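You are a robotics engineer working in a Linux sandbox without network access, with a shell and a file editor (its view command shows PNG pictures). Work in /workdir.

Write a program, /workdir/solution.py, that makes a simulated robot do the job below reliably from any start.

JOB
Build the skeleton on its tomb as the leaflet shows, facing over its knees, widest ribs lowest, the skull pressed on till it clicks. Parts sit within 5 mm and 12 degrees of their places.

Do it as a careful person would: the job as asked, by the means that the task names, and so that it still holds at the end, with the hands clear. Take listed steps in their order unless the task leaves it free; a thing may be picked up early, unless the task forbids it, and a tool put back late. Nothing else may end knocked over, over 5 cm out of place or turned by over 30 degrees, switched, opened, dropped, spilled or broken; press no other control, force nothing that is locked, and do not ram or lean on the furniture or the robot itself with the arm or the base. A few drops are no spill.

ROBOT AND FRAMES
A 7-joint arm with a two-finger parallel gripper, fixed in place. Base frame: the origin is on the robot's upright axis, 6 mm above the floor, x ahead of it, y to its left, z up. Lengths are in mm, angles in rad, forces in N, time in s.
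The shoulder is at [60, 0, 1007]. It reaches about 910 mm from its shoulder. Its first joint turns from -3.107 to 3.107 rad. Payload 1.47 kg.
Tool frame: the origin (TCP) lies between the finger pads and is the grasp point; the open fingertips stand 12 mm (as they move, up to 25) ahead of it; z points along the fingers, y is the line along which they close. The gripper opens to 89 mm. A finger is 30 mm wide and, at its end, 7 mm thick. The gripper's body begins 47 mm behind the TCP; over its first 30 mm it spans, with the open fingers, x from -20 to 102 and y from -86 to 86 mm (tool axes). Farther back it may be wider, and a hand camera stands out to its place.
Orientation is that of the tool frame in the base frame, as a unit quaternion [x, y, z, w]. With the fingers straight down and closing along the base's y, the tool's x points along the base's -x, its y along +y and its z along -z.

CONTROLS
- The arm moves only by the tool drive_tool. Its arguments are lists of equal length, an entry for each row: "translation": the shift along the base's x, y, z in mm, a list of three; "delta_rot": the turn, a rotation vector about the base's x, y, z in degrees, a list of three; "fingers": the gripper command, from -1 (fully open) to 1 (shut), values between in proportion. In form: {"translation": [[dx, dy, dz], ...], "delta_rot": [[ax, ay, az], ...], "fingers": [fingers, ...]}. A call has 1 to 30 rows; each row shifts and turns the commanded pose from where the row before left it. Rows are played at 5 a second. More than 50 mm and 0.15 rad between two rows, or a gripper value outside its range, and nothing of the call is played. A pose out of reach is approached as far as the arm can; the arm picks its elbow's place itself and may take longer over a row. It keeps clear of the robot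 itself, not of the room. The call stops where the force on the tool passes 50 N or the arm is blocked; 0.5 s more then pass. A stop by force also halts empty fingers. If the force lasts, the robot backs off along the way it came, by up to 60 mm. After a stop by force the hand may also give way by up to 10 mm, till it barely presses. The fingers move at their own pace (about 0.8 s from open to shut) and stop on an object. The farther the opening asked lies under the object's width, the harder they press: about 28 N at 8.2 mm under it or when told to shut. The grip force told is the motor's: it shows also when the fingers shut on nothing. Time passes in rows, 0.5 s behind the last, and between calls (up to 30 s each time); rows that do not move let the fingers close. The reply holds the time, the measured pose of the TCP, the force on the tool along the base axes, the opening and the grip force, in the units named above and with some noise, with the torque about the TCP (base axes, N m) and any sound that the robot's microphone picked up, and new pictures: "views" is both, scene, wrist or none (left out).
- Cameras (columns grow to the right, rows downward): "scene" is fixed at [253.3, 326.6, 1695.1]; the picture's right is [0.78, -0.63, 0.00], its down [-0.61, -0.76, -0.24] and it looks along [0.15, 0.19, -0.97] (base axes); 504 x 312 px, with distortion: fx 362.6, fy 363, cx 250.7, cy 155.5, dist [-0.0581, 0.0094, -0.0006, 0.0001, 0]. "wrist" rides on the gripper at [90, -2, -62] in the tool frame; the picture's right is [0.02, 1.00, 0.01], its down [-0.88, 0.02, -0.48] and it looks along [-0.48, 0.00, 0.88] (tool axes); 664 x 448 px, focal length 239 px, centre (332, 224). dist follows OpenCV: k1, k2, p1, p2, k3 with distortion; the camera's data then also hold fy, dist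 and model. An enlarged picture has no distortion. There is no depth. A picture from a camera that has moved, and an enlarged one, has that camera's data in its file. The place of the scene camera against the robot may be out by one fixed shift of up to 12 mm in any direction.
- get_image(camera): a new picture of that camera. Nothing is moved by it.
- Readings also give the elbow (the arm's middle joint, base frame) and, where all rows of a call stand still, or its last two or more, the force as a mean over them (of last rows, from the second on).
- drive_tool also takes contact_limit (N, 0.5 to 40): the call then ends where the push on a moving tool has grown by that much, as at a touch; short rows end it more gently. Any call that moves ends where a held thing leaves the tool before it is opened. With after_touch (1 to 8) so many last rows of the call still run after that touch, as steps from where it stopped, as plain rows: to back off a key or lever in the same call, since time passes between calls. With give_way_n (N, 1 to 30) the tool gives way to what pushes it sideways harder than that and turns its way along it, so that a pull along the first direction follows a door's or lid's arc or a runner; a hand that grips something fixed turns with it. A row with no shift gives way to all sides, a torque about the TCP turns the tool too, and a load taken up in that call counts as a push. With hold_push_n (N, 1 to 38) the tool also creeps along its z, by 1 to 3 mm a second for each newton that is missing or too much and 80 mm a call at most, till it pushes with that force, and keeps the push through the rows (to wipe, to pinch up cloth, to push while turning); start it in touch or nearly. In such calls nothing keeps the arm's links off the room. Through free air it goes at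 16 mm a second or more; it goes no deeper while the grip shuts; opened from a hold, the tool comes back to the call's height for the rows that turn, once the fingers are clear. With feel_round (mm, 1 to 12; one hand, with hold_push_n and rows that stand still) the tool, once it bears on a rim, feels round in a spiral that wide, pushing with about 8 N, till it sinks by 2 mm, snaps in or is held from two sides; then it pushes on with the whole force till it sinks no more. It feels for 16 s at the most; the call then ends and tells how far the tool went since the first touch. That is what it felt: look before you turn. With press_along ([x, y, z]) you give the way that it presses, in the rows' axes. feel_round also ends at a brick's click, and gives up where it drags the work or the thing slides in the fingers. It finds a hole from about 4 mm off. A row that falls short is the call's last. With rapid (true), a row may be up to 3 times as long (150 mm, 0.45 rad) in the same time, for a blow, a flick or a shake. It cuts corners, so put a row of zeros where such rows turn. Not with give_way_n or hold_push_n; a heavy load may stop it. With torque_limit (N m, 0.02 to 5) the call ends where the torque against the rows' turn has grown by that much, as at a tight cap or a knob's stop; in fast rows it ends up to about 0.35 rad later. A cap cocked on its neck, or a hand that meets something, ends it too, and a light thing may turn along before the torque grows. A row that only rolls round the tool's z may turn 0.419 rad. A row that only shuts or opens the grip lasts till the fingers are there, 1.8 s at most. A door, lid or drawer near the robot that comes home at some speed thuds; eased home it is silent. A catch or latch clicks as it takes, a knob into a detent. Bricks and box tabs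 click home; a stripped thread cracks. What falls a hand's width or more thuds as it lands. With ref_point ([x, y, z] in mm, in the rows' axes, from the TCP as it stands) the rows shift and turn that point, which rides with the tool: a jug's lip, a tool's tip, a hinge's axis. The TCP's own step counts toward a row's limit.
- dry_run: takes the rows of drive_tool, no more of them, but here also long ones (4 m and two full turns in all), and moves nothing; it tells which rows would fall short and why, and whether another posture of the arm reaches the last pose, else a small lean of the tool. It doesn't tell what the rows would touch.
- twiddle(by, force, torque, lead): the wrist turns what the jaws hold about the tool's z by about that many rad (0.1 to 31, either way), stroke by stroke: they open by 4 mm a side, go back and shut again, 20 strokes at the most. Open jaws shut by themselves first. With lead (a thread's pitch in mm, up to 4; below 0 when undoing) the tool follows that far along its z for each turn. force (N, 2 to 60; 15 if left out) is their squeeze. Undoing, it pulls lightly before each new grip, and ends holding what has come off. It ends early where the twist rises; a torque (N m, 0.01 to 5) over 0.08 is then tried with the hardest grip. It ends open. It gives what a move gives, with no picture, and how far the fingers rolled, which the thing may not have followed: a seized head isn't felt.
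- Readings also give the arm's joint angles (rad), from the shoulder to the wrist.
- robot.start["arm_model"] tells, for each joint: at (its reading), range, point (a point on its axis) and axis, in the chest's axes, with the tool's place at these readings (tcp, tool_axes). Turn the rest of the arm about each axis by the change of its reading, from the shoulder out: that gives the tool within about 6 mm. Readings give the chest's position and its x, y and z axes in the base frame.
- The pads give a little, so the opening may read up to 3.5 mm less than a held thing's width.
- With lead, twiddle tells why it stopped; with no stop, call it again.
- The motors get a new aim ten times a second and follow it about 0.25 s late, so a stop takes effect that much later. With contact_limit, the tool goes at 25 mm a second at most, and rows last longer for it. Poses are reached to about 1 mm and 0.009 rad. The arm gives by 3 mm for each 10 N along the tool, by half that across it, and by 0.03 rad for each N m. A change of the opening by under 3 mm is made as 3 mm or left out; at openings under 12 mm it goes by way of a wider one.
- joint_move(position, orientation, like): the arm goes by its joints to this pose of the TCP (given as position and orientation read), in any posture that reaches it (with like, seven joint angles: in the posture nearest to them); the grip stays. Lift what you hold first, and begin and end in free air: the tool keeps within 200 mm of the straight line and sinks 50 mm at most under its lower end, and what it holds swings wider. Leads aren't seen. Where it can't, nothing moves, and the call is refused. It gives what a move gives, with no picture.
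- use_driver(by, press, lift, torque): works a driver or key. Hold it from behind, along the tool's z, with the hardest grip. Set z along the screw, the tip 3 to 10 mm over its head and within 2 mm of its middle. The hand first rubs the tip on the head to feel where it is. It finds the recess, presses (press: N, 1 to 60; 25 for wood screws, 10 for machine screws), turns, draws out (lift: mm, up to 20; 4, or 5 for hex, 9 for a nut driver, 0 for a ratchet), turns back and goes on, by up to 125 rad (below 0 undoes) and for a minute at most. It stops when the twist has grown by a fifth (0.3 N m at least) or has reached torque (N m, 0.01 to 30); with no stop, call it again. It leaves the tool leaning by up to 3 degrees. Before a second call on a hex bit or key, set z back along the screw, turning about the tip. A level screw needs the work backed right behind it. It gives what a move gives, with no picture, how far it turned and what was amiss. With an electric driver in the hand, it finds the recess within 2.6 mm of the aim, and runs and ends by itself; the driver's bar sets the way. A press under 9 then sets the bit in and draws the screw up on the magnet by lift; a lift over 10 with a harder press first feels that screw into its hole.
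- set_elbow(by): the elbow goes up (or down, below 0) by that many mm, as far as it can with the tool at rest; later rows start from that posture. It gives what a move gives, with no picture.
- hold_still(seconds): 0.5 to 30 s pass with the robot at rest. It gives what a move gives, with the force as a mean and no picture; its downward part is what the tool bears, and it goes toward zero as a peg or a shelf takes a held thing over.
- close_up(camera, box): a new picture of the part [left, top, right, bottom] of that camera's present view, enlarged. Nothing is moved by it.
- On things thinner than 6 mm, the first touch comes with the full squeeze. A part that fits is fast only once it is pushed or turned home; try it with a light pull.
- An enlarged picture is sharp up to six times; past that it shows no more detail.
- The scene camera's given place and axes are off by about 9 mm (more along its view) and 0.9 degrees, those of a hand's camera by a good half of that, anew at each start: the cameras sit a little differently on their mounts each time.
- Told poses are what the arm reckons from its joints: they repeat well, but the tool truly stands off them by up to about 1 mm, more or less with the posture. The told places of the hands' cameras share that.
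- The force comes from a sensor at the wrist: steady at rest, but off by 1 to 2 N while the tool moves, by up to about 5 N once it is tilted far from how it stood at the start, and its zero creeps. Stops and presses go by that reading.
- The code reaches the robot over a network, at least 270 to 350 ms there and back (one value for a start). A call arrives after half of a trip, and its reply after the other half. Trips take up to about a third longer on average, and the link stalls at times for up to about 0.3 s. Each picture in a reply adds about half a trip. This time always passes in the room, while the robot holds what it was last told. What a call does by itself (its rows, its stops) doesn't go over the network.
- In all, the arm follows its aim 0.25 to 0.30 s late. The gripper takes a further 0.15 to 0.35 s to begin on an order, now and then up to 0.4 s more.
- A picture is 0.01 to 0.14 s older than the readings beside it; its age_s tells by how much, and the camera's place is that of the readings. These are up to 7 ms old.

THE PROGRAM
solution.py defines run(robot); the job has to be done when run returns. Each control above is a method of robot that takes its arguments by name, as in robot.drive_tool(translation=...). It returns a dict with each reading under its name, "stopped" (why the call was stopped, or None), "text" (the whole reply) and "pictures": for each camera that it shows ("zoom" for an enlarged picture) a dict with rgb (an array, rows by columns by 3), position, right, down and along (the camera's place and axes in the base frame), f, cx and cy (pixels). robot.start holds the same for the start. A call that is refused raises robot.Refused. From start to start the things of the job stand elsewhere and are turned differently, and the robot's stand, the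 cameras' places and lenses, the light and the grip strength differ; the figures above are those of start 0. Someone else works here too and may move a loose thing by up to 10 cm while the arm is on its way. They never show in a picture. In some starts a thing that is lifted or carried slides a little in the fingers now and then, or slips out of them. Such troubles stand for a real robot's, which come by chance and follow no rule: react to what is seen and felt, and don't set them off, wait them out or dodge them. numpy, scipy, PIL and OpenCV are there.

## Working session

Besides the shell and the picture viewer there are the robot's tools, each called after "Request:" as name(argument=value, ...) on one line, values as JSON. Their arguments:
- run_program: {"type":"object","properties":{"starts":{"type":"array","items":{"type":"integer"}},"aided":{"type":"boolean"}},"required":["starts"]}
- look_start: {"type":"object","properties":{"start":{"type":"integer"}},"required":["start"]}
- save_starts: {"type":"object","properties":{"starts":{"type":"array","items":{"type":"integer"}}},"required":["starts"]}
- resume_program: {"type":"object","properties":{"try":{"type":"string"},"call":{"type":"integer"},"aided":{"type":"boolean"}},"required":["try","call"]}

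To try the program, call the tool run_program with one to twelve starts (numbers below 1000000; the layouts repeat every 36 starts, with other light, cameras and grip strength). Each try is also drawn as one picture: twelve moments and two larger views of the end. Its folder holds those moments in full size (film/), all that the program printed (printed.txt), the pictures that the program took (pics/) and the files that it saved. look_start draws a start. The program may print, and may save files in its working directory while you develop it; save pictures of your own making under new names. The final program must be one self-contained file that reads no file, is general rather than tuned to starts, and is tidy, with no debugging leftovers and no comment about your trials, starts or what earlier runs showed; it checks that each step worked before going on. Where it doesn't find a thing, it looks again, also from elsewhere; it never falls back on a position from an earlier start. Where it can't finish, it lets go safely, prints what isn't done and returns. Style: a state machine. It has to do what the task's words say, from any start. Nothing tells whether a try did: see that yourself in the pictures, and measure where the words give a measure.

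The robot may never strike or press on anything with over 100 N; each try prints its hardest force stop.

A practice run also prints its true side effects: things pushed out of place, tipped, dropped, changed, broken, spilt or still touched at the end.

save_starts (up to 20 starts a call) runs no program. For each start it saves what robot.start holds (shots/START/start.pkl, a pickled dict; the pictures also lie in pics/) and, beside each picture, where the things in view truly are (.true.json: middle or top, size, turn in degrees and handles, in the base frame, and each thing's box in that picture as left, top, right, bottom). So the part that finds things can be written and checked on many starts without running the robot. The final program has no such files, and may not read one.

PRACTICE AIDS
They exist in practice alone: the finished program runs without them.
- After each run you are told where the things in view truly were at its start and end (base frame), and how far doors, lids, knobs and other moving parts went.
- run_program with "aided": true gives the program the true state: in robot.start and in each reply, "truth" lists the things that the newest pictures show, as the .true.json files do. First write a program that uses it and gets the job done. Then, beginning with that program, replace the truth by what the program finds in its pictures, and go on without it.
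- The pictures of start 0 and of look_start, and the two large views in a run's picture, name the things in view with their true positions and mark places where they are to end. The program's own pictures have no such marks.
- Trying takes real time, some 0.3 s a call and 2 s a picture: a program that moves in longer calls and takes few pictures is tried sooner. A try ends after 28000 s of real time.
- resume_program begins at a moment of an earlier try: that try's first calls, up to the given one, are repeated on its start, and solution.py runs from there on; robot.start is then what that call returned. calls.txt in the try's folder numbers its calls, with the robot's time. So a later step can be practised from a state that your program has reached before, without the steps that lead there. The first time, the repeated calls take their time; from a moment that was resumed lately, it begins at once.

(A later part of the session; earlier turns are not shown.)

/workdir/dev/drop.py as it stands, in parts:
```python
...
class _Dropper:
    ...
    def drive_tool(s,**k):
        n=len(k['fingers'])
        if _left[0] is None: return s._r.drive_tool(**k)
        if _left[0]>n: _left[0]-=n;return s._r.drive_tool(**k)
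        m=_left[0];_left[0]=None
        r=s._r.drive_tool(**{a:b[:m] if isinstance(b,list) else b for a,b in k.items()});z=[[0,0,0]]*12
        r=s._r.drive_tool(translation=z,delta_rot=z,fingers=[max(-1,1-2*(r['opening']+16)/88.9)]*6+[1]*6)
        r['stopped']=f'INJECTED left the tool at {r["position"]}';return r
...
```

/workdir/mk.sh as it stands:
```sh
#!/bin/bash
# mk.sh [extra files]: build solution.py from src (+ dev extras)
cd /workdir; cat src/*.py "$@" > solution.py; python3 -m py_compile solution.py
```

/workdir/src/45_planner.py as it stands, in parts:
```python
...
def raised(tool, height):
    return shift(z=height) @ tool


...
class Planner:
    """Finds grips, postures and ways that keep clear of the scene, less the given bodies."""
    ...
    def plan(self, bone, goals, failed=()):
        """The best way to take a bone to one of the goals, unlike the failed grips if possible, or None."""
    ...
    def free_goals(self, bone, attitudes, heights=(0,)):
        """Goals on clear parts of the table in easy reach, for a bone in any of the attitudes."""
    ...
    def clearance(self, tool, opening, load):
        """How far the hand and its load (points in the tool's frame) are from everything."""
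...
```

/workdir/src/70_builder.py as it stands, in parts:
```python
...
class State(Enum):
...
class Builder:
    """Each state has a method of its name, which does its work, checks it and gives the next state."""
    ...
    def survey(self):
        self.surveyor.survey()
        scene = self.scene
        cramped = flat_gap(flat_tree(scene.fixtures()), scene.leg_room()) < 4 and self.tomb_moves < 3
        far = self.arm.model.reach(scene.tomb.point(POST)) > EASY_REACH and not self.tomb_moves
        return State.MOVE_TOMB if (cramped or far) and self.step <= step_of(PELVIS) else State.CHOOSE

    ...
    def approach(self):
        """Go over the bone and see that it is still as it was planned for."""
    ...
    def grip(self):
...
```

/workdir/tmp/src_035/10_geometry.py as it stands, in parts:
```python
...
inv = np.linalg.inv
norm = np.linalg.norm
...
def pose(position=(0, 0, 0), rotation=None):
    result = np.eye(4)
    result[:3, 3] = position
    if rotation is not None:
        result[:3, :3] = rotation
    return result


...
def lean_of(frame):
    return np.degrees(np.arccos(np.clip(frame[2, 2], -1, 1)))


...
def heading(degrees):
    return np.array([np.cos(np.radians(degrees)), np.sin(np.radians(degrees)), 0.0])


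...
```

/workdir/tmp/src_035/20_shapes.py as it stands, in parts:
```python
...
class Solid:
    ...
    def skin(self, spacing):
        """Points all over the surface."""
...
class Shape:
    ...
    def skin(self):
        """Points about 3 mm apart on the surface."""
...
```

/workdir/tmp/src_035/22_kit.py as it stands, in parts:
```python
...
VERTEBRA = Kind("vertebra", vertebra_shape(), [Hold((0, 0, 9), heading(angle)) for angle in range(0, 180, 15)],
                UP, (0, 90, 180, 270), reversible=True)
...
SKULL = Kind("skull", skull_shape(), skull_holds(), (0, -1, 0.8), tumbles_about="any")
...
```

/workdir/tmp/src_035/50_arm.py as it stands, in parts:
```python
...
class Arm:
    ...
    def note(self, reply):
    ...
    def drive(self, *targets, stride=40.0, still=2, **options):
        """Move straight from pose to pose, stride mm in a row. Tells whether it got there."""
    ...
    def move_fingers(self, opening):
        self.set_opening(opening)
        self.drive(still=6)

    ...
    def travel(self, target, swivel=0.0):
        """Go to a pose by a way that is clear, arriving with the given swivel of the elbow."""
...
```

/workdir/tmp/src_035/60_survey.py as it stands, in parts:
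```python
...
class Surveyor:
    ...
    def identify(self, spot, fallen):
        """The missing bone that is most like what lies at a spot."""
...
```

Request:
run_program(starts=[47,54,51,40,55,56,57,58,59,72])

```text
start 47: the program ran to its end; ended at 864 s after 443 calls; force stops 0; side effects: none; picture: runs/037_start47/film.png
truly, at the start (base frame, mm): stone tomb middle [434.0, 389.0, 833.0], turned -57.0 degrees; pelvis middle [168.0, 430.0, 750.0], turned 162.0 degrees; vertebra middle [249.0, 560.0, 745.0], turned -34.0 degrees; vertebra middle [407.0, 219.0, 745.0], turned -96.0 degrees; wide rib ring middle [321.0, 314.0, 747.0], turned -20.0 degrees; middle rib ring middle [465.0, 281.0, 747.0], turned -97.0 degrees; narrow rib ring middle [637.0, 329.0, 747.0], turned 57.0 degrees; shoulder bone middle [464.0, 523.0, 746.0], turned -144.0 degrees; skeleton leg middle [279.0, 490.0, 786.0], turned -48.0 degrees; skeleton arm middle [352.0, 528.0, 839.0], turned -48.0 degrees; skeleton leg middle [313.0, 453.0, 786.0], turned -48.0 degrees; skeleton arm middle [386.0, 559.0, 839.0], turned -48.0 degrees; skull middle [523.0, 302.0, 763.0], turned 157.0 degrees
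truly, at the end (base frame, mm): stone tomb middle [434.0, 389.0, 833.0], turned -57.0 degrees; pelvis middle [447.0, 398.0, 823.0], turned -57.0 degrees; vertebra middle [447.0, 397.0, 850.0], turned -146.0 degrees; vertebra middle [447.0, 397.0, 839.0], turned 126.0 degrees; wide rib ring middle [434.0, 390.0, 863.0], turned -57.0 degrees; middle rib ring middle [436.0, 390.0, 878.0], turned -58.0 degrees; narrow rib ring middle [437.0, 391.0, 893.0], turned -58.0 degrees; shoulder bone middle [447.0, 397.0, 907.0], turned 123.0 degrees; skeleton leg middle [381.0, 382.0, 786.0], turned -57.0 degrees; skeleton arm middle [416.0, 446.0, 940.0], turned 123.0 degrees; skeleton leg middle [405.0, 345.0, 786.0], turned -57.0 degrees; skeleton arm middle [479.0, 348.0, 940.0], turned -57.0 degrees; skull middle [444.0, 396.0, 939.0], turned -58.0 degrees; limb holder middle [354.0, 525.0, 776.0], turned -48.0 degrees; skeleton leaflet middle [614.0, 632.0, 876.0], turned -34.0 degrees
All bones are on the tomb and the skull has clicked.

start 54: the program ran to its end; ended at 865 s after 439 calls; force stops 0; side effects: none; picture: runs/037_start54/film.png
truly, at the start (base frame, mm): stone tomb middle [381.0, 376.0, 836.0], turned -72.0 degrees; pelvis middle [402.0, 515.0, 752.0], turned 67.0 degrees; vertebra middle [462.0, 305.0, 747.0], turned -50.0 degrees; vertebra middle [160.0, 445.0, 747.0], turned -139.0 degrees; wide rib ring middle [266.0, 349.0, 749.0], turned -124.0 degrees; middle rib ring middle [600.0, 333.0, 749.0], turned -164.0 degrees; narrow rib ring middle [213.0, 442.0, 749.0], turned -118.0 degrees; shoulder bone middle [397.0, 195.0, 748.0], turned 45.0 degrees; skeleton leg middle [231.0, 536.0, 789.0], turned -36.0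 degrees; skeleton arm middle [295.0, 589.0, 843.0], turned -36.0 degrees; skeleton leg middle [272.0, 506.0, 789.0], turned -36.0 degrees; skeleton arm middle [322.0, 627.0, 843.0], turned -36.0 degrees; skull middle [315.0, 284.0, 766.0], turned 49.0 degrees; limb holder middle [298.0, 586.0, 778.0], turned -36.0 degrees; pumpkin knob middle [188.0, 662.0, 756.0], turned 96.0 degrees
truly, at the end (base frame, mm): stone tomb middle [381.0, 376.0, 836.0], turned -72.0 degrees; pelvis middle [394.0, 380.0, 826.0], turned -72.0 degrees; vertebra middle [394.0, 381.0, 854.0], turned -162.0 degrees; vertebra middle [394.0, 381.0, 842.0], turned -73.0 degrees; wide rib ring middle [380.0, 376.0, 867.0], turned -72.0 degrees; middle rib ring middle [382.0, 377.0, 882.0], turned -72.0 degrees; narrow rib ring middle [384.0, 377.0, 896.0], turned -72.0 degrees; shoulder bone middle [395.0, 381.0, 911.0], turned -72.0 degrees; skeleton leg middle [340.0, 340.0, 789.0], turned -72.0 degrees; skeleton arm middle [377.0, 437.0, 945.0], turned 107.0 degrees; skeleton leg middle [326.0, 382.0, 789.0], turned -72.0 degrees; skeleton arm middle [412.0, 324.0, 945.0], turned -72.0 degrees; skull middle [392.0, 380.0, 943.0], turned -72.0 degrees; limb holder middle [299.0, 586.0, 778.0], turned -35.0 degrees; pumpkin knob middle [188.0, 662.0, 756.0], turned 96.0 degrees; battery candle middle [155.0, 757.0, 777.0], turned 134.0 degrees
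All bones are on the tomb and the skull has clicked.

start 51: the program ran to its end; ended at 1037 s after 527 calls; force stops 0; side effects: none; picture: runs/037_start51/film.png
truly, at the start (base frame, mm): stone tomb middle [137.0, 566.0, 820.0], turned -133.0 degrees; pelvis middle [360.0, 273.0, 744.0], turned 37.0 degrees; vertebra middle [141.0, 339.0, 739.0], turned -131.0 degrees; vertebra middle [272.0, 269.0, 739.0], turned 124.0 degrees; wide rib ring middle [514.0, 228.0, 741.0], turned -54.0 degrees; middle rib ring middle [436.0, 153.0, 741.0], turned 167.0 degrees; narrow rib ring middle [320.0, 360.0, 741.0], turned 142.0 degrees; shoulder bone middle [432.0, 236.0, 740.0], turned 162.0 degrees; skeleton leg middle [211.0, 475.0, 777.0], turned -42.0 degrees; skeleton arm middle [275.0, 516.0, 826.0], turned -42.0 degrees; skeleton leg middle [245.0, 444.0, 777.0], turned -42.0 degrees; skeleton arm middle [303.0, 547.0, 826.0], turned -42.0 degrees; skull middle [229.0, 346.0, 756.0], turned 112.0 degrees; limb holder middle [277.0, 513.0, 768.0], turned -42.0 degrees; pumpkin knob middle [220.0, 626.0, 748.0], turned 121.0 degrees; battery candle middle [124.0, 765.0, 768.0], turned 87.0 degrees
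truly, at the end (base frame, mm): stone tomb middle [137.0, 566.0, 820.0], turned -133.0 degrees; pelvis middle [147.0, 557.0, 811.0], turned 47.0 degrees; vertebra middle [147.0, 557.0, 836.0], turned 48.0 degrees; vertebra middle [147.0, 557.0, 826.0], turned 138.0 degrees; wide rib ring middle [137.0, 566.0, 848.0], turned -133.0 degrees; middle rib ring middle [138.0, 565.0, 861.0], turned -133.0 degrees; narrow rib ring middle [139.0, 564.0, 875.0], turned -133.0 degrees; shoulder bone middle [146.0, 557.0, 888.0], turned -133.0 degrees; skeleton leg middle [117.0, 611.0, 777.0], turned -133.0 degrees; skeleton arm middle [110.0, 517.0, 919.0], turned -133.0 degrees; skeleton leg middle [90.0, 582.0, 777.0], turned -133.0 degrees; skeleton arm middle [183.0, 596.0, 919.0], turned 47.0 degrees; skull middle [144.0, 559.0, 918.0], turned -134.0 degrees; limb holder middle [277.0, 514.0, 768.0], turned -42.0 degrees; skeleton leaflet middle [505.0, 576.0, 863.0], turned -37.0 degrees; pumpkin knob middle [220.0, 626.0, 748.0], turned 121.0 degrees
CARRY: the bone has slipped out
All bones are on the tomb and the skull has clicked.

start 40: the program ran to its end; ended at 2174 s after 1066 calls; force stops 0; side effects: bones skull on the floor; picture: runs/037_start40/film.png
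truly, at the start (base frame, mm): stone tomb middle [538.0, 410.0, 825.0], turned -133.0 degrees; pelvis middle [430.0, 385.0, 742.0], turned 145.0 degrees; vertebra middle [668.0, 336.0, 737.0], turned -43.0 degrees; vertebra middle [440.0, 516.0, 737.0], turned -163.0 degrees; wide rib ring middle [384.0, 321.0, 739.0], turned 132.0 degrees; middle rib ring middle [439.0, 216.0, 739.0], turned -120.0 degrees; narrow rib ring middle [274.0, 495.0, 739.0], turned 106.0 degrees; shoulder bone middle [474.0, 295.0, 739.0], turned -49.0 degrees; skeleton leg middle [336.0, 574.0, 778.0], turned -52.0 degrees; skeleton arm middle [413.0, 607.0, 832.0], turned -52.0 degrees; skeleton leg middle [367.0, 534.0, 778.0], turned -52.0 degrees; skeleton arm middle [449.0, 636.0, 832.0], turned -52.0 degrees; skull middle [221.0, 596.0, 756.0], turned 143.0 degrees
truly, at the end (base frame, mm): stone tomb middle [538.0, 410.0, 825.0], turned -133.0 degrees; pelvis middle [549.0, 400.0, 816.0], turned -134.0 degrees; vertebra middle [549.0, 400.0, 832.0], turned 47.0 degrees; wide rib ring middle [538.0, 410.0, 856.0], turned -134.0 degrees; middle rib ring middle [539.0, 409.0, 871.0], turned 46.0 degrees; narrow rib ring middle [541.0, 408.0, 885.0], turned -134.0 degrees; shoulder bone middle [549.0, 400.0, 900.0], turned -134.0 degrees; skeleton leg middle [488.0, 428.0, 779.0], turned -133.0 degrees; skeleton arm middle [413.0, 607.0, 832.0], turned -52.0 degrees; skeleton leg middle [517.0, 460.0, 779.0], turned -133.0 degrees; skeleton arm middle [449.0, 636.0, 832.0], turned -52.0 degrees; skull middle [218.0, -314.0, 11.0], turned -34.0 degrees; battery candle middle [289.0, 827.0, 767.0], turned -175.0 degrees; pumpkin knob middle [366.0, 735.0, 746.0], turned 98.0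 degrees; limb holder middle [415.0, 604.0, 768.0], turned -52.0 degrees; lantern roof middle [417.0, 839.0, 763.0], turned -50.0 degrees
CARRY: the bone has slipped out
CARRY: the bone has slipped out
CHOOSE: no skull is found
CHOOSE: no skull is found
CHOOSE: no skull is found
CHOOSE: no skull is found
Not done: skull, arm, arm, the skull's click

start 55: the program ran to its end; ended at 812 s after 421 calls; force stops 0; side effects: none; picture: runs/037_start55/film.png
truly, at the start (base frame, mm): stone tomb middle [327.0, 386.0, 827.0], turned -136.0 degrees; pelvis middle [485.0, 449.0, 746.0], turned -30.0 degrees; vertebra middle [506.0, 254.0, 742.0], turned -93.0 degrees; vertebra middle [488.0, 360.0, 742.0], turned -23.0 degrees; wide rib ring middle [142.0, 475.0, 743.0], turned -117.0 degrees; middle rib ring middle [543.0, 560.0, 743.0], turned 71.0 degrees; narrow rib ring middle [549.0, 418.0, 743.0], turned 2.0 degrees; shoulder bone middle [402.0, 323.0, 743.0], turned -98.0 degrees; skeleton leg middle [205.0, 593.0, 781.0], turned -50.0 degrees; skeleton arm middle [278.0, 627.0, 833.0], turned -50.0 degrees; skeleton leg middle [236.0, 556.0, 781.0], turned -50.0 degrees; skeleton arm middle [313.0, 656.0, 833.0], turned -50.0 degrees; skull middle [427.0, 569.0, 759.0], turned 106.0 degrees
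truly, at the end (base frame, mm): stone tomb middle [327.0, 386.0, 827.0], turned -136.0 degrees; pelvis middle [337.0, 376.0, 817.0], turned -135.0 degrees; vertebra middle [337.0, 376.0, 833.0], turned -136.0 degrees; vertebra middle [337.0, 376.0, 844.0], turned 137.0 degrees; wide rib ring middle [327.0, 386.0, 856.0], turned -136.0 degrees; middle rib ring middle [328.0, 385.0, 871.0], turned -136.0 degrees; narrow rib ring middle [329.0, 384.0, 885.0], turned -135.0 degrees; shoulder bone middle [337.0, 376.0, 898.0], turned -136.0 degrees; skeleton leg middle [309.0, 435.0, 781.0], turned -136.0 degrees; skeleton arm middle [297.0, 336.0, 931.0], turned -135.0 degrees; skeleton leg middle [279.0, 405.0, 781.0], turned -136.0 degrees; skeleton arm middle [377.0, 416.0, 931.0], turned 44.0 degrees; skull middle [335.0, 378.0, 930.0], turned -137.0 degrees; limb holder middle [280.0, 623.0, 772.0], turned -50.0 degrees; battery candle middle [162.0, 713.0, 773.0], turned -169.0 degrees
All bones are on the tomb and the skull has clicked.

start 56: the program ran to its end; ended at 879 s after 463 calls; force stops 0; side effects: none; picture: runs/037_start56/film.png
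truly, at the start (base frame, mm): stone tomb middle [455.0, 433.0, 828.0], turned -107.0 degrees; pelvis middle [481.0, 146.0, 755.0], turned -111.0 degrees; vertebra middle [331.0, 374.0, 751.0], turned -76.0 degrees; vertebra middle [561.0, 302.0, 751.0], turned 81.0 degrees; wide rib ring middle [680.0, 360.0, 752.0], turned 79.0 degrees; middle rib ring middle [527.0, 507.0, 752.0], turned 106.0 degrees; narrow rib ring middle [288.0, 456.0, 752.0], turned -144.0 degrees; shoulder bone middle [506.0, 245.0, 752.0], turned -179.0 degrees; skeleton leg middle [380.0, 553.0, 787.0], turned -43.0 degrees; skeleton arm middle [442.0, 593.0, 834.0], turned -43.0 degrees; skeleton leg middle [413.0, 523.0, 787.0], turned -43.0 degrees; skeleton arm middle [470.0, 623.0, 834.0], turned -43.0 degrees; skull middle [264.0, 551.0, 767.0], turned -147.0 degrees; pumpkin knob middle [298.0, 720.0, 760.0], turned 106.0 degrees
truly, at the end (base frame, mm): stone tomb middle [455.0, 433.0, 828.0], turned -107.0 degrees; pelvis middle [468.0, 429.0, 820.0], turned 73.0 degrees; vertebra middle [468.0, 430.0, 844.0], turned 165.0 degrees; vertebra middle [468.0, 430.0, 834.0], turned -107.0 degrees; wide rib ring middle [455.0, 434.0, 856.0], turned -107.0 degrees; middle rib ring middle [456.0, 433.0, 869.0], turned -107.0 degrees; narrow rib ring middle [458.0, 433.0, 882.0], turned -107.0 degrees; shoulder bone middle [468.0, 429.0, 894.0], turned 73.0 degrees; skeleton leg middle [419.0, 465.0, 787.0], turned -107.0 degrees; skeleton arm middle [484.0, 479.0, 924.0], turned 73.0 degrees; skeleton leg middle [408.0, 427.0, 787.0], turned -107.0 degrees; skeleton arm middle [451.0, 381.0, 925.0], turned -111.0 degrees; skull middle [465.0, 430.0, 923.0], turned -108.0 degrees
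All bones are on the tomb and the skull has clicked.

start 57: the program ran to its end; ended at 1056 s after 551 calls; force stops 0; side effects: none; picture: runs/037_start57/film.png
truly, at the start (base frame, mm): stone tomb middle [373.0, 427.0, 830.0], turned -142.0 degrees; pelvis middle [530.0, 317.0, 749.0], turned 57.0 degrees; vertebra middle [327.0, 335.0, 744.0], turned -34.0 degrees; vertebra middle [278.0, 301.0, 744.0], turned 28.0 degrees; wide rib ring middle [420.0, 285.0, 746.0], turned 36.0 degrees; middle rib ring middle [510.0, 205.0, 746.0], turned -14.0 degrees; narrow rib ring middle [589.0, 283.0, 746.0], turned -26.0 degrees; shoulder bone middle [537.0, 373.0, 745.0], turned 33.0 degrees; skeleton leg middle [249.0, 513.0, 784.0], turned -57.0 degrees; skeleton arm middle [327.0, 539.0, 837.0], turned -57.0 degrees; skeleton leg middle [276.0, 472.0, 784.0], turned -57.0 degrees; skeleton arm middle [365.0, 564.0, 837.0], turned -57.0 degrees; skull middle [176.0, 416.0, 762.0], turned -29.0 degrees; limb holder middle [329.0, 535.0, 775.0], turned -57.0 degrees
truly, at the end (base frame, mm): stone tomb middle [395.0, 396.0, 830.0], turned -142.0 degrees; pelvis middle [403.0, 385.0, 821.0], turned -142.0 degrees; vertebra middle [404.0, 385.0, 848.0], turned 129.0 degrees; vertebra middle [404.0, 385.0, 836.0], turned -142.0 degrees; wide rib ring middle [395.0, 396.0, 860.0], turned -142.0 degrees; middle rib ring middle [396.0, 395.0, 875.0], turned -142.0 degrees; narrow rib ring middle [396.0, 394.0, 889.0], turned -142.0 degrees; shoulder bone middle [403.0, 385.0, 903.0], turned -145.0 degrees; skeleton leg middle [349.0, 421.0, 785.0], turned -142.0 degrees; skeleton arm middle [450.0, 418.0, 936.0], turned 35.0 degrees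; skeleton leg middle [382.0, 447.0, 784.0], turned -142.0 degrees; skeleton arm middle [357.0, 352.0, 936.0], turned -145.0 degrees; skull middle [402.0, 387.0, 934.0], turned -143.0 degrees; limb holder middle [328.0, 535.0, 775.0], turned -57.0 degrees
CARRY: the bone has slipped out
All bones are on the tomb and the skull has clicked.

start 58: the program ran to its end; ended at 1088 s after 588 calls; force stops 0; side effects: none; picture: runs/037_start58/film.png
truly, at the start (base frame, mm): stone tomb middle [512.0, 320.0, 829.0], turned -45.0 degrees; pelvis middle [615.0, 223.0, 748.0], turned 145.0 degrees; vertebra middle [322.0, 316.0, 743.0], turned 45.0 degrees; vertebra middle [698.0, 253.0, 743.0], turned -73.0 degrees; wide rib ring middle [493.0, 113.0, 744.0], turned 40.0 degrees; middle rib ring middle [308.0, 501.0, 744.0], turned 127.0 degrees; narrow rib ring middle [431.0, 154.0, 744.0], turned -162.0 degrees; shoulder bone middle [529.0, 164.0, 744.0], turned 9.0 degrees; skeleton leg middle [374.0, 464.0, 783.0], turned -60.0 degrees; skeleton arm middle [453.0, 486.0, 835.0], turned -60.0 degrees; skeleton leg middle [399.0, 422.0, 783.0], turned -60.0 degrees; skeleton arm middle [492.0, 509.0, 835.0], turned -60.0 degrees; skull middle [609.0, 362.0, 761.0], turned 11.0 degrees
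truly, at the end (base frame, mm): stone tomb middle [512.0, 320.0, 829.0], turned -45.0 degrees; pelvis middle [522.0, 330.0, 819.0], turned -45.0 degrees; vertebra middle [522.0, 330.0, 846.0], turned -46.0 degrees; vertebra middle [522.0, 330.0, 835.0], turned 136.0 degrees; wide rib ring middle [512.0, 320.0, 859.0], turned -45.0 degrees; middle rib ring middle [513.0, 320.0, 873.0], turned -45.0 degrees; narrow rib ring middle [514.0, 322.0, 888.0], turned -46.0 degrees; shoulder bone middle [523.0, 330.0, 901.0], turned -45.0 degrees; skeleton leg middle [462.0, 301.0, 783.0], turned -45.0 degrees; skeleton arm middle [482.0, 370.0, 934.0], turned 135.0 degrees; skeleton leg middle [493.0, 270.0, 783.0], turned -45.0 degrees; skeleton arm middle [563.0, 289.0, 934.0], turned -45.0 degrees; skull middle [520.0, 328.0, 933.0], turned -45.0 degrees; skeleton leaflet middle [734.0, 511.0, 878.0], turned -53.0 degrees
CARRY: the bone has slipped out
GRIP: the fingers did not close on the shoulder bone
All bones are on the tomb and the skull has clicked.

start 59: the program ran to its end; ended at 898 s after 433 calls; force stops 0; side effects: none; picture: runs/037_start59/film.png
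truly, at the start (base frame, mm): stone tomb middle [210.0, 434.0, 831.0], turned -37.0 degrees; pelvis middle [253.0, 536.0, 756.0], turned -40.0 degrees; vertebra middle [409.0, 228.0, 751.0], turned -139.0 degrees; vertebra middle [162.0, 534.0, 751.0], turned -151.0 degrees; wide rib ring middle [383.0, 388.0, 753.0], turned 86.0 degrees; middle rib ring middle [251.0, 309.0, 753.0], turned 145.0 degrees; narrow rib ring middle [460.0, 448.0, 753.0], turned 129.0 degrees; shoulder bone middle [323.0, 285.0, 752.0], turned 108.0 degrees; skeleton leg middle [240.0, 655.0, 789.0], turned -70.0 degrees; skeleton arm middle [316.0, 661.0, 837.0], turned -70.0 degrees; skeleton leg middle [255.0, 612.0, 789.0], turned -70.0 degrees; skeleton arm middle [355.0, 675.0, 837.0], turned -70.0 degrees; skull middle [438.0, 362.0, 768.0], turned -28.0 degrees
truly, at the end (base frame, mm): stone tomb middle [210.0, 434.0, 831.0], turned -37.0 degrees; pelvis middle [218.0, 445.0, 822.0], turned 143.0 degrees; vertebra middle [218.0, 445.0, 847.0], turned 144.0 degrees; vertebra middle [218.0, 445.0, 837.0], turned 143.0 degrees; wide rib ring middle [210.0, 434.0, 859.0], turned -37.0 degrees; middle rib ring middle [211.0, 436.0, 872.0], turned -37.0 degrees; narrow rib ring middle [211.0, 436.0, 886.0], turned -37.0 degrees; shoulder bone middle [218.0, 445.0, 899.0], turned -37.0 degrees; skeleton leg middle [167.0, 411.0, 789.0], turned -37.0 degrees; skeleton arm middle [176.0, 477.0, 929.0], turned 143.0 degrees; skeleton leg middle [198.0, 386.0, 789.0], turned -37.0 degrees; skeleton arm middle [261.0, 413.0, 929.0], turned -37.0 degrees; skull middle [216.0, 443.0, 928.0], turned -37.0 degrees; pumpkin knob middle [200.0, 700.0, 761.0], turned 125.0 degrees; battery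 candle middle [178.0, 771.0, 782.0], turned 114.0 degrees; limb holder middle [316.0, 658.0, 779.0], turned -70.0 degrees
All bones are on the tomb and the skull has clicked.

start 72: the program ran to its end; ended at 936 s after 492 calls; force stops 0; side effects: none; picture: runs/037_start72/film.png
truly, at the start (base frame, mm): stone tomb middle [404.0, 500.0, 820.0], turned -55.0 degrees; pelvis middle [270.0, 467.0, 743.0], turned -118.0 degrees; vertebra middle [485.0, 615.0, 739.0], turned -90.0 degrees; vertebra middle [305.0, 521.0, 739.0], turned -53.0 degrees; wide rib ring middle [216.0, 669.0, 740.0], turned -150.0 degrees; middle rib ring middle [442.0, 313.0, 740.0], turned -125.0 degrees; narrow rib ring middle [564.0, 457.0, 740.0], turned 90.0 degrees; shoulder bone middle [506.0, 586.0, 740.0], turned 27.0 degrees; skeleton leg middle [248.0, 603.0, 777.0], turned -46.0 degrees; skeleton arm middle [315.0, 641.0, 826.0], turned -46.0 degrees; skeleton leg middle [280.0, 569.0, 777.0], turned -46.0 degrees; skeleton arm middle [346.0, 670.0, 826.0], turned -46.0 degrees; skull middle [337.0, 389.0, 756.0], turned 44.0 degrees
truly, at the end (base frame, mm): stone tomb middle [405.0, 500.0, 820.0], turned -55.0 degrees; pelvis middle [416.0, 507.0, 811.0], turned -55.0 degrees; vertebra middle [416.0, 507.0, 826.0], turned -144.0 degrees; vertebra middle [416.0, 508.0, 836.0], turned -143.0 degrees; wide rib ring middle [404.0, 500.0, 848.0], turned -55.0 degrees; middle rib ring middle [405.0, 500.0, 862.0], turned -55.0 degrees; narrow rib ring middle [407.0, 501.0, 875.0], turned -55.0 degrees; shoulder bone middle [415.0, 508.0, 888.0], turned 125.0 degrees; skeleton leg middle [356.0, 490.0, 777.0], turned -55.0 degrees; skeleton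 arm middle [384.0, 552.0, 919.0], turned 125.0 degrees; skeleton leg middle [379.0, 457.0, 777.0], turned -55.0 degrees; skeleton arm middle [447.0, 464.0, 919.0], turned -55.0 degrees; skull middle [413.0, 506.0, 918.0], turned -55.0 degrees
GRIP: the fingers did not close on the shoulder bone
All bones are on the tomb and the skull has clicked.
```

```bash
cd /workdir && ls runs | tail -12 && diff -rq src tmp/src_035; python3 dev/slips.py 37 | sed -E 's/\.( |\])/\1/g; s/ +/ /g'; (cd dev; python3 slips2.py 37 | sed -E 's/\.( |\]|,)/\1/g; s/ +/ /g; s/array//'); for s in 58 72; do echo == $s; grep -B7 -A22 'did not close' runs/037_start$s/log.txt | grep -E 'plan|measure_loose|drive|!!|spot' | sed -E 's/ +/ /g' | cut -c1-140; done
```

```text
035_start54
036_start47
037_start40
037_start47
037_start51
037_start54
037_start55
037_start56
037_start57
037_start58
037_start59
037_start72
Files src/25_hand.py and tmp/src_035/25_hand.py differ
Files src/45_planner.py and tmp/src_035/45_planner.py differ
Files src/70_builder.py and tmp/src_035/70_builder.py differ
037_start40 CARRY middle r 5/5 0.0 10 [438 216 776 ] -> [569 382 955 ] [ -3 -76 -0] => [540 309 732] L0
037_start40 CARRY skull 0/0 0.0 8 [222 596 790 ] -> [568 383 969 ] [ 2 -1 0] => 
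037_start51 CARRY skull 0/0 0.0 8 [230 346 790 ] -> [164 540 954 ] [-0 0 -0] => [234 329 758] L94
037_start57 CARRY shoulder 5/5 -5.0 13 [540 374 787 ] -> [367 356 960 ] [ 63 -35 -0] => [465 312 740] L0
037_start58 CARRY middle r 5/5 0.0 8 [312 504 782 ] -> [497 306 957 ] [-9 27 0] => [350 384 736] L0
037_start40 middle r from [-128 -91 -176] at [565 308 937] z [-0.07 0.07] => (([ -25, 1, -205]), '0')
037_start40 skull from [-209 223 -50] at [431 373 830] z [-0 -0] => False
037_start51 skull from [ 26 -72 -74] at [204 418 853] z [-0 -0.01] => (([ 30, -89, -95]), '94')
037_start57 shoulder from [ 110 52 -174] at [427 320 942] z [0.07 0.06] => (([ 38, -8, -202]), '0')
037_start58 middle r from [-39 146 -22] at [352 358 788] z [0.04 0.04] => (([ -1, 26, -52]), '0')
== 58
 plan shoulder bone w 17.9 mid [ 0. 0. 18.1] lean 0/0 sw 0.0/0.0 aside 50 to 8 cost 2.18 x [1. 0. 0.]
 fit#87 measure_loose shoulder bone 0.97 d [-0.3 0.2 0. ] r [ 0. 0. -0.] 
 drive True err [-0.5 0. -0. ] F [ 0.7 0.7 -0.8] op 29.2
 drive True err [-0.5 0. 0.1] F [ 0.7 0.7 -0.8] op 0.0
 !! Setback('the fingers did not close on the shoulder bone')
 drive True err [-0.5 0. 0.1] F [ 0.7 0.7 -0.8] op 0.0
 drive True err [-0.5 0. 0.1] F [ 0.7 0.7 -0.8] op 29.9
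== 72
 plan shoulder bone w 16.9 mid [ 0. 0. 19.9] lean 5/5 sw 0.0/0.0 aside 50 to 8 cost 2.31 x [1. 0. 0.1]
 fit#80 measure_loose shoulder bone 0.98 d [ 0. -0. 0.2] r [ 0. 0. -0.] 
 drive True err [ 0.1 -0.6 -0.4] F [-0.2 -0.4 -0.3] op 28.0
 drive True err [ 0.1 -0.5 -0.3] F [-0.1 -0.5 -0.2] op 0.0
 !! Setback('the fingers did not close on the shoulder bone')
 drive True err [ 0.1 -0.5 -0.3] F [-0.2 -0.5 -0.2] op 0.0
 drive True err [ 0.1 -0.5 -0.3] F [-0.2 -0.5 -0.2] op 30.0
```

View /workdir/runs/037_start40/film.png

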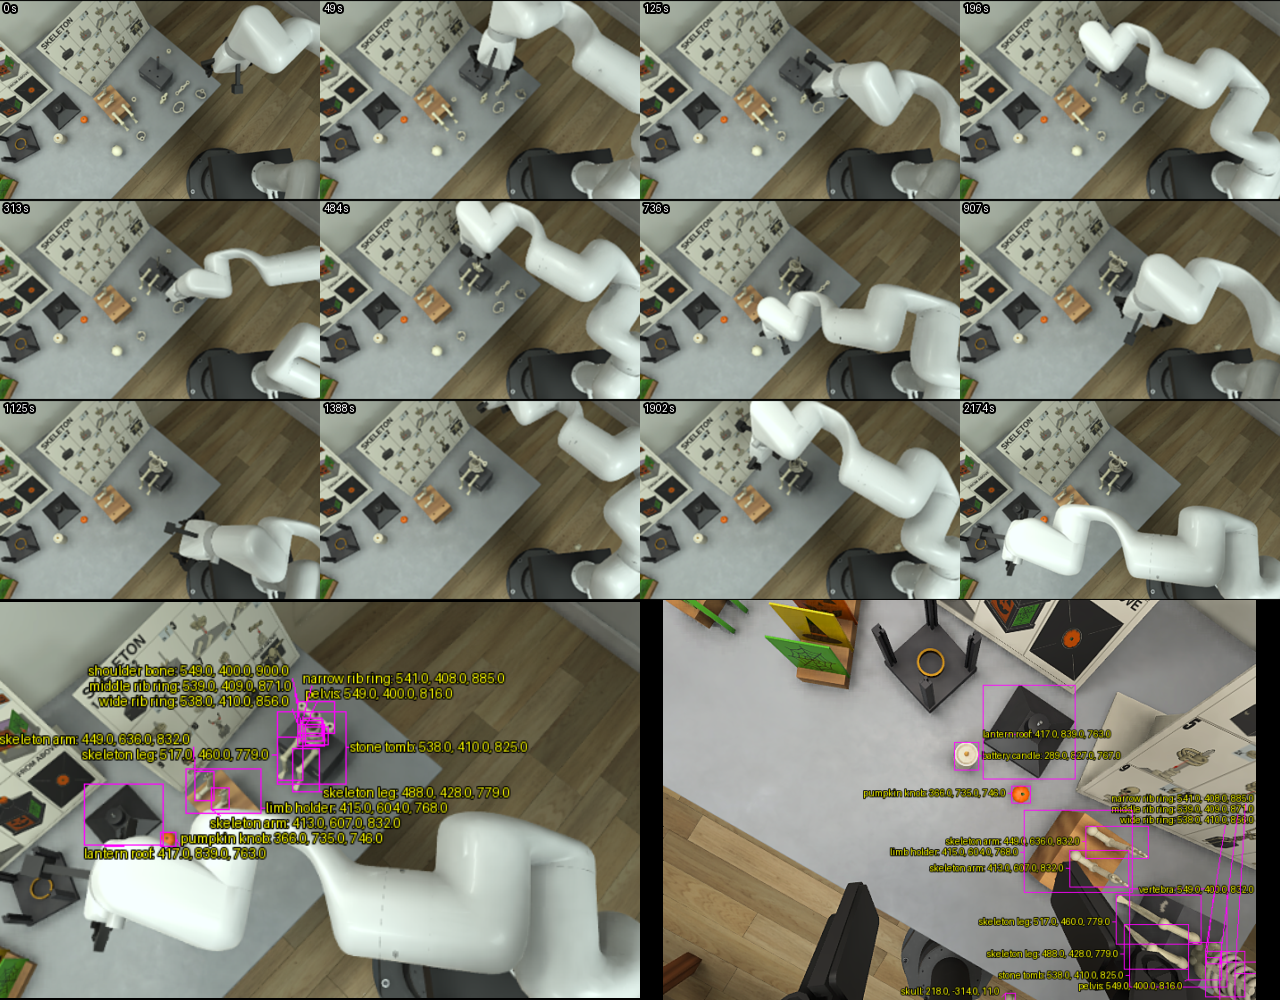

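```bash
cd /workdir && python3 -c "
import json;print([t for t in json.load(open('shots/0/pics/000_scene.true.json'))['things'] if t['name']=='skull'])" && cat > dev/x_fall.py <<'E'


def run(robot):
    B=Builder(robot);B.surveyor.survey();A,S=B.arm,B.scene
    seed=int(abs(robot.start['position'][0])*10)
    for kind in (SKULL,VERTEBRA):
        out=[]
        for h,v in [(20,100),(60,0),(60,35),(130,0),(200,0),(200,35),(60,100),(200,100)]:
            try:
                for _ in range(3):
                    bone=[b for b in S.loose if b.shape is kind][-1];P=Planner(A,S,bone)
                    G=P.free_goals(bone,[bone.pose]);bs=kind.best_seen_from;kind.best_seen_from=np.zeros(3)
                    B.plan=P.plan(bone,G[:8]);kind.best_seen_from=bs
                    if B.approach() is State.GRIP: break
                B.grip();tool=raised(B.plan.goal.pose@inv(A.held.pose),h);P=Planner(A,S)
                d=max((heading(a) for a in range(0,360,30)),key=lambda d:min(P.clearance(pose(k*v/5*d)@tool,70,A.held.skin()[::5]) for k in(-3.5,-2,1.5)))
                st=pose(-3.5*v/5*d)@tool;A.travel(st);step=(v/5*d).tolist();z=[0,0,0];op=1-2*(A.opening+14)/88.9
                A.note(robot.drive_tool(translation=[step]*5+[z]*4,delta_rot=[z]*9,fingers=[1]*2+[op]*7));A.fingers=op;A.held=None;A.aim=A.tool
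                A.drive(raised(A.aim,230-h),still=10);spot=B.plan.goal.pose[:3,3]
                T=[t for c in('wrist','scene') for t in robot.get_image(camera=c)['truth'] if t['name']==kind.name and all(norm(b.middle-t['centre'])>12 for b in S.loose)]
                if not T: out.append(f'{h}/{v}:LOST');break
                t=T[0];up=abs(t['centre'][2]-S.table-np.ptp(kind.skin()[:,2])*S.scale/2)<1.2
                out.append(f"{h}/{v}:{norm((t['centre']-spot)[:2]):.0f}"+('' if up else f"T{t['centre'][2]-S.table:.0f}"))
                if t['centre'][2]<700: break
                b=B.surveyor.identify(np.r_[t['centre'][:2],S.table],not up);S.loose.append(b)
                if lean_of(b.pose)>20: out.append('side');break
            except Exception as e: out.append(f'{h}/{v}:{e}');break
        print(kind.name,*out)
        if A.held is not None: break
        A.move_fingers(60);A.drive(raised(A.aim,40))
E
./mk.sh dev/x_fall.py
```

```text
[{'name': 'skull', 'centre': [337.0, 389.0, 756.0], 'size': [39.0, 42.0, 44.0], 'yaw': 44.0, 'tilt': 0, 'foot_top_z': [734.0, 778.0], 'box': [253, 207, 270, 223]}]
```

Request:
run_program(starts=[12,13,14,16,19,23], aided=true)

```text
start 12: the program ran to its end; ended at 255 s after 141 calls; force stops 0; side effects: none; picture: runs/038_start12/film.png
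truly, at the start (base frame, mm): stone tomb middle [413.0, 423.0, 833.0], turned 12.0 degrees; pelvis middle [137.0, 451.0, 759.0], turned 28.0 degrees; vertebra middle [379.0, 231.0, 755.0], turned -14.0 degrees; vertebra middle [358.0, 307.0, 755.0], turned -29.0 degrees; wide rib ring middle [533.0, 338.0, 756.0], turned 34.0 degrees; middle rib ring middle [571.0, 440.0, 756.0], turned -40.0 degrees; narrow rib ring middle [477.0, 245.0, 756.0], turned 77.0 degrees; shoulder bone middle [420.0, 142.0, 756.0], turned -122.0 degrees; skeleton leg middle [269.0, 576.0, 792.0], turned -51.0 degrees; skeleton arm middle [336.0, 606.0, 839.0], turned -51.0 degrees; skeleton leg middle [297.0, 541.0, 792.0], turned -51.0 degrees; skeleton arm middle [369.0, 632.0, 839.0], turned -51.0 degrees; skull middle [264.0, 447.0, 771.0], turned -5.0 degrees
truly, at the end (base frame, mm): stone tomb middle [413.0, 423.0, 833.0], turned 12.0 degrees; pelvis middle [137.0, 451.0, 759.0], turned 28.0 degrees; vertebra middle [113.0, 479.0, 755.0], turned -10.0 degrees; vertebra middle [358.0, 307.0, 755.0], turned -29.0 degrees; wide rib ring middle [533.0, 338.0, 756.0], turned 34.0 degrees; middle rib ring middle [571.0, 440.0, 756.0], turned -40.0 degrees; narrow rib ring middle [477.0, 245.0, 756.0], turned 77.0 degrees; shoulder bone middle [420.0, 142.0, 756.0], turned -122.0 degrees; skeleton leg middle [269.0, 576.0, 792.0], turned -51.0 degrees; skeleton arm middle [336.0, 606.0, 839.0], turned -51.0 degrees; skeleton leg middle [297.0, 541.0, 792.0], turned -51.0 degrees; skeleton arm middle [369.0, 632.0, 839.0], turned -51.0 degrees; skull middle [245.0, 451.0, 767.0], turned -141.0 degrees; battery candle middle [189.0, 693.0, 784.0], turned 113.0 degrees; pumpkin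 knob middle [253.0, 681.0, 764.0], turned 164.0 degrees; limb holder middle [338.0, 603.0, 783.0], turned -51.0 degrees
skull 20/100:35T18 side
vertebra 20/100:9 60/0:the vertebra is no longer as it was

start 13: the program ran to its end; ended at 401 s after 219 calls; force stops 0; side effects: none; picture: runs/038_start13/film.png
truly, at the start (base frame, mm): stone tomb middle [318.0, 471.0, 828.0], turned 51.0 degrees; pelvis middle [431.0, 344.0, 754.0], turned -17.0 degrees; vertebra middle [443.0, 493.0, 749.0], turned 36.0 degrees; vertebra middle [123.0, 427.0, 749.0], turned -158.0 degrees; wide rib ring middle [251.0, 336.0, 751.0], turned 119.0 degrees; middle rib ring middle [484.0, 265.0, 751.0], turned 147.0 degrees; narrow rib ring middle [406.0, 256.0, 751.0], turned 141.0 degrees; shoulder bone middle [358.0, 380.0, 750.0], turned -87.0 degrees; skeleton leg middle [196.0, 559.0, 786.0], turned -30.0 degrees; skeleton arm middle [249.0, 612.0, 834.0], turned -30.0 degrees; skeleton leg middle [235.0, 536.0, 786.0], turned -30.0 degrees; skeleton arm middle [270.0, 648.0, 834.0], turned -30.0 degrees; skull middle [134.0, 670.0, 766.0], turned 100.0 degrees; limb holder middle [252.0, 610.0, 777.0], turned -30.0 degrees
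truly, at the end (base frame, mm): stone tomb middle [318.0, 471.0, 828.0], turned 51.0 degrees; pelvis middle [431.0, 344.0, 754.0], turned -17.0 degrees; vertebra middle [443.0, 493.0, 749.0], turned 36.0 degrees; vertebra middle [75.0, 568.0, 754.0], turned -159.0 degrees; wide rib ring middle [251.0, 336.0, 751.0], turned 119.0 degrees; middle rib ring middle [484.0, 265.0, 751.0], turned 147.0 degrees; narrow rib ring middle [406.0, 256.0, 751.0], turned 141.0 degrees; shoulder bone middle [358.0, 380.0, 750.0], turned -87.0 degrees; skeleton leg middle [196.0, 559.0, 786.0], turned -30.0 degrees; skeleton arm middle [249.0, 612.0, 834.0], turned -30.0 degrees; skeleton leg middle [235.0, 536.0, 786.0], turned -30.0 degrees; skeleton arm middle [270.0, 648.0, 834.0], turned -30.0 degrees; skull middle [-57.0, 657.0, 761.0], turned -27.0 degrees
skull 20/100:25 60/0:160T17 side
vertebra 20/100:9 60/0:5 60/35:8T10 side

start 14: the program ran to its end; ended at 463 s after 247 calls; force stops 0; side effects: none; picture: runs/038_start14/film.png
truly, at the start (base frame, mm): stone tomb middle [359.0, 424.0, 833.0], turned -114.0 degrees; pelvis middle [437.0, 400.0, 749.0], turned -144.0 degrees; vertebra middle [531.0, 396.0, 744.0], turned -107.0 degrees; vertebra middle [381.0, 167.0, 744.0], turned 177.0 degrees; wide rib ring middle [212.0, 312.0, 745.0], turned -32.0 degrees; middle rib ring middle [557.0, 348.0, 745.0], turned -100.0 degrees; narrow rib ring middle [446.0, 244.0, 745.0], turned -102.0 degrees; shoulder bone middle [312.0, 220.0, 745.0], turned -68.0 degrees; skeleton leg middle [197.0, 603.0, 786.0], turned -48.0 degrees; skeleton arm middle [273.0, 641.0, 840.0], turned -48.0 degrees; skeleton leg middle [231.0, 564.0, 786.0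], turned -48.0 degrees; skeleton arm middle [308.0, 672.0, 840.0], turned -48.0 degrees; skull middle [178.0, 419.0, 763.0], turned -179.0 degrees
truly, at the end (base frame, mm): stone tomb middle [359.0, 424.0, 833.0], turned -114.0 degrees; pelvis middle [437.0, 400.0, 749.0], turned -144.0 degrees; vertebra middle [41.0, 558.0, 744.0], turned -95.0 degrees; vertebra middle [381.0, 167.0, 744.0], turned 177.0 degrees; wide rib ring middle [212.0, 312.0, 745.0], turned -32.0 degrees; middle rib ring middle [557.0, 348.0, 745.0], turned -100.0 degrees; narrow rib ring middle [446.0, 244.0, 745.0], turned -102.0 degrees; shoulder bone middle [312.0, 220.0, 745.0], turned -68.0 degrees; skeleton leg middle [197.0, 603.0, 786.0], turned -48.0 degrees; skeleton arm middle [273.0, 641.0, 840.0], turned -48.0 degrees; skeleton leg middle [231.0, 564.0, 786.0], turned -48.0 degrees; skeleton arm middle [308.0, 672.0, 840.0], turned -48.0 degrees; skull middle [111.0, 478.0, 757.0], turned 173.0 degrees; battery candle middle [115.0, 768.0, 775.0], turned 148.0 degrees; limb holder middle [276.0, 638.0, 775.0], turned -48.0 degrees; pumpkin knob middle [212.0, 735.0, 753.0], turned 172.0 degrees
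skull 20/100:12T19 side
vertebra 20/100:6 60/0:5 60/35:17 130/0:30 200/0:10 200/35:25 60/100:29 200/100:30

start 16: the program ran to its end; ended at 458 s after 236 calls; force stops 0; side effects: none; picture: runs/038_start16/film.png
truly, at the start (base frame, mm): stone tomb middle [518.0, 412.0, 833.0], turned -5.0 degrees; pelvis middle [604.0, 319.0, 751.0], turned 94.0 degrees; vertebra middle [399.0, 245.0, 746.0], turned 3.0 degrees; vertebra middle [530.0, 293.0, 746.0], turned 71.0 degrees; wide rib ring middle [376.0, 658.0, 748.0], turned 2.0 degrees; middle rib ring middle [218.0, 511.0, 748.0], turned -160.0 degrees; narrow rib ring middle [456.0, 321.0, 748.0], turned -59.0 degrees; shoulder bone middle [477.0, 253.0, 748.0], turned 80.0 degrees; skeleton leg middle [296.0, 486.0, 787.0], turned -46.0 degrees; skeleton arm middle [368.0, 527.0, 840.0], turned -46.0 degrees; skeleton leg middle [330.0, 451.0, 787.0], turned -46.0 degrees; skeleton arm middle [401.0, 558.0, 840.0], turned -46.0 degrees; skull middle [194.0, 622.0, 765.0], turned -110.0 degrees; pumpkin knob middle [251.0, 708.0, 755.0], turned 91.0 degrees; battery candle middle [206.0, 793.0, 776.0], turned 92.0 degrees
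truly, at the end (base frame, mm): stone tomb middle [518.0, 412.0, 833.0], turned -5.0 degrees; pelvis middle [604.0, 319.0, 751.0], turned 94.0 degrees; vertebra middle [399.0, 245.0, 746.0], turned 3.0 degrees; vertebra middle [277.0, 326.0, 746.0], turned 96.0 degrees; wide rib ring middle [376.0, 658.0, 748.0], turned 2.0 degrees; middle rib ring middle [220.0, 508.0, 748.0], turned -163.0 degrees; narrow rib ring middle [456.0, 321.0, 748.0], turned -59.0 degrees; shoulder bone middle [477.0, 253.0, 748.0], turned 80.0 degrees; skeleton leg middle [296.0, 486.0, 787.0], turned -46.0 degrees; skeleton arm middle [368.0, 527.0, 840.0], turned -46.0 degrees; skeleton leg middle [330.0, 451.0, 787.0], turned -46.0 degrees; skeleton arm middle [401.0, 558.0, 840.0], turned -46.0 degrees; skull middle [218.0, 555.0, 763.0], turned -132.0 degrees; limb holder middle [370.0, 523.0, 777.0], turned -46.0 degrees
skull 20/100:91T22 side
vertebra 20/100:14 60/0:41 60/35:7 130/0:47 200/0:31 200/35:16 60/100:26 200/100:the bone has slipped out

start 19: the program ran to its end; ended at 464 s after 245 calls; force stops 0; side effects: none; picture: runs/038_start19/film.png
truly, at the start (base frame, mm): stone tomb middle [327.0, 386.0, 827.0], turned -136.0 degrees; pelvis middle [485.0, 449.0, 746.0], turned -30.0 degrees; vertebra middle [506.0, 254.0, 742.0], turned -93.0 degrees; vertebra middle [488.0, 360.0, 742.0], turned -23.0 degrees; wide rib ring middle [142.0, 475.0, 743.0], turned -117.0 degrees; middle rib ring middle [543.0, 560.0, 743.0], turned 71.0 degrees; narrow rib ring middle [549.0, 418.0, 743.0], turned 2.0 degrees; shoulder bone middle [402.0, 323.0, 743.0], turned -98.0 degrees; skeleton leg middle [205.0, 593.0, 781.0], turned -50.0 degrees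; skeleton arm middle [278.0, 627.0, 833.0], turned -50.0 degrees; skeleton leg middle [236.0, 556.0, 781.0], turned -50.0 degrees; skeleton arm middle [313.0, 656.0, 833.0], turned -50.0 degrees; skull middle [427.0, 569.0, 759.0], turned 106.0 degrees; limb holder middle [281.0, 624.0, 772.0], turned -50.0 degrees; battery candle middle [162.0, 713.0, 773.0], turned -169.0 degrees
truly, at the end (base frame, mm): stone tomb middle [327.0, 386.0, 827.0], turned -136.0 degrees; pelvis middle [485.0, 449.0, 746.0], turned -30.0 degrees; vertebra middle [506.0, 254.0, 742.0], turned -93.0 degrees; vertebra middle [107.0, 490.0, 747.0], turned 152.0 degrees; wide rib ring middle [142.0, 474.0, 743.0], turned -116.0 degrees; middle rib ring middle [543.0, 560.0, 743.0], turned 71.0 degrees; narrow rib ring middle [549.0, 418.0, 743.0], turned 2.0 degrees; shoulder bone middle [402.0, 323.0, 743.0], turned -98.0 degrees; skeleton leg middle [205.0, 593.0, 781.0], turned -50.0 degrees; skeleton arm middle [279.0, 627.0, 833.0], turned -50.0 degrees; skeleton leg middle [237.0, 555.0, 781.0], turned -50.0 degrees; skeleton arm middle [313.0, 656.0, 833.0], turned -50.0 degrees; skull middle [238.0, 688.0, 755.0], turned 144.0 degrees
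skull 20/100:11T21 60/0:189T17 side
vertebra 20/100:10 60/0:5 60/35:15 130/0:0 200/0:62 200/35:105T9 side

start 23: the program ran to its end; ended at 427 s after 230 calls; force stops 0; side effects: none; picture: runs/038_start23/film.png
truly, at the start (base frame, mm): stone tomb middle [210.0, 434.0, 831.0], turned -37.0 degrees; pelvis middle [253.0, 536.0, 756.0], turned -40.0 degrees; vertebra middle [409.0, 228.0, 751.0], turned -139.0 degrees; vertebra middle [162.0, 534.0, 751.0], turned -151.0 degrees; wide rib ring middle [383.0, 388.0, 753.0], turned 86.0 degrees; middle rib ring middle [251.0, 309.0, 753.0], turned 145.0 degrees; narrow rib ring middle [460.0, 448.0, 753.0], turned 129.0 degrees; shoulder bone middle [323.0, 285.0, 752.0], turned 108.0 degrees; skeleton leg middle [240.0, 655.0, 789.0], turned -70.0 degrees; skeleton arm middle [316.0, 661.0, 837.0], turned -70.0 degrees; skeleton leg middle [255.0, 612.0, 789.0], turned -70.0 degrees; skeleton arm middle [355.0, 675.0, 837.0], turned -70.0 degrees; skull middle [438.0, 362.0, 768.0], turned -28.0 degrees
truly, at the end (base frame, mm): stone tomb middle [210.0, 434.0, 831.0], turned -37.0 degrees; pelvis middle [253.0, 536.0, 756.0], turned -40.0 degrees; vertebra middle [394.0, 286.0, 751.0], turned -30.0 degrees; vertebra middle [162.0, 534.0, 751.0], turned -151.0 degrees; wide rib ring middle [383.0, 388.0, 753.0], turned 86.0 degrees; middle rib ring middle [251.0, 309.0, 753.0], turned 145.0 degrees; narrow rib ring middle [460.0, 448.0, 753.0], turned 129.0 degrees; shoulder bone middle [323.0, 285.0, 752.0], turned 108.0 degrees; skeleton leg middle [240.0, 655.0, 789.0], turned -70.0 degrees; skeleton arm middle [316.0, 661.0, 837.0], turned -70.0 degrees; skeleton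 leg middle [255.0, 612.0, 789.0], turned -70.0 degrees; skeleton arm middle [355.0, 675.0, 837.0], turned -70.0 degrees; skull middle [520.0, 395.0, 764.0], turned -176.0 degrees; skeleton leaflet middle [602.0, 658.0, 876.0], turned -61.0 degrees; limb holder middle [316.0, 658.0, 779.0], turned -70.0 degrees; pumpkin knob middle [200.0, 700.0, 761.0], turned 125.0 degrees
skull 20/100:59T18 side
vertebra 20/100:12 60/0:1 60/35:31 130/0:73 200/0:24 200/35:59 60/100:48 200/100:the vertebra is no longer as it was
```

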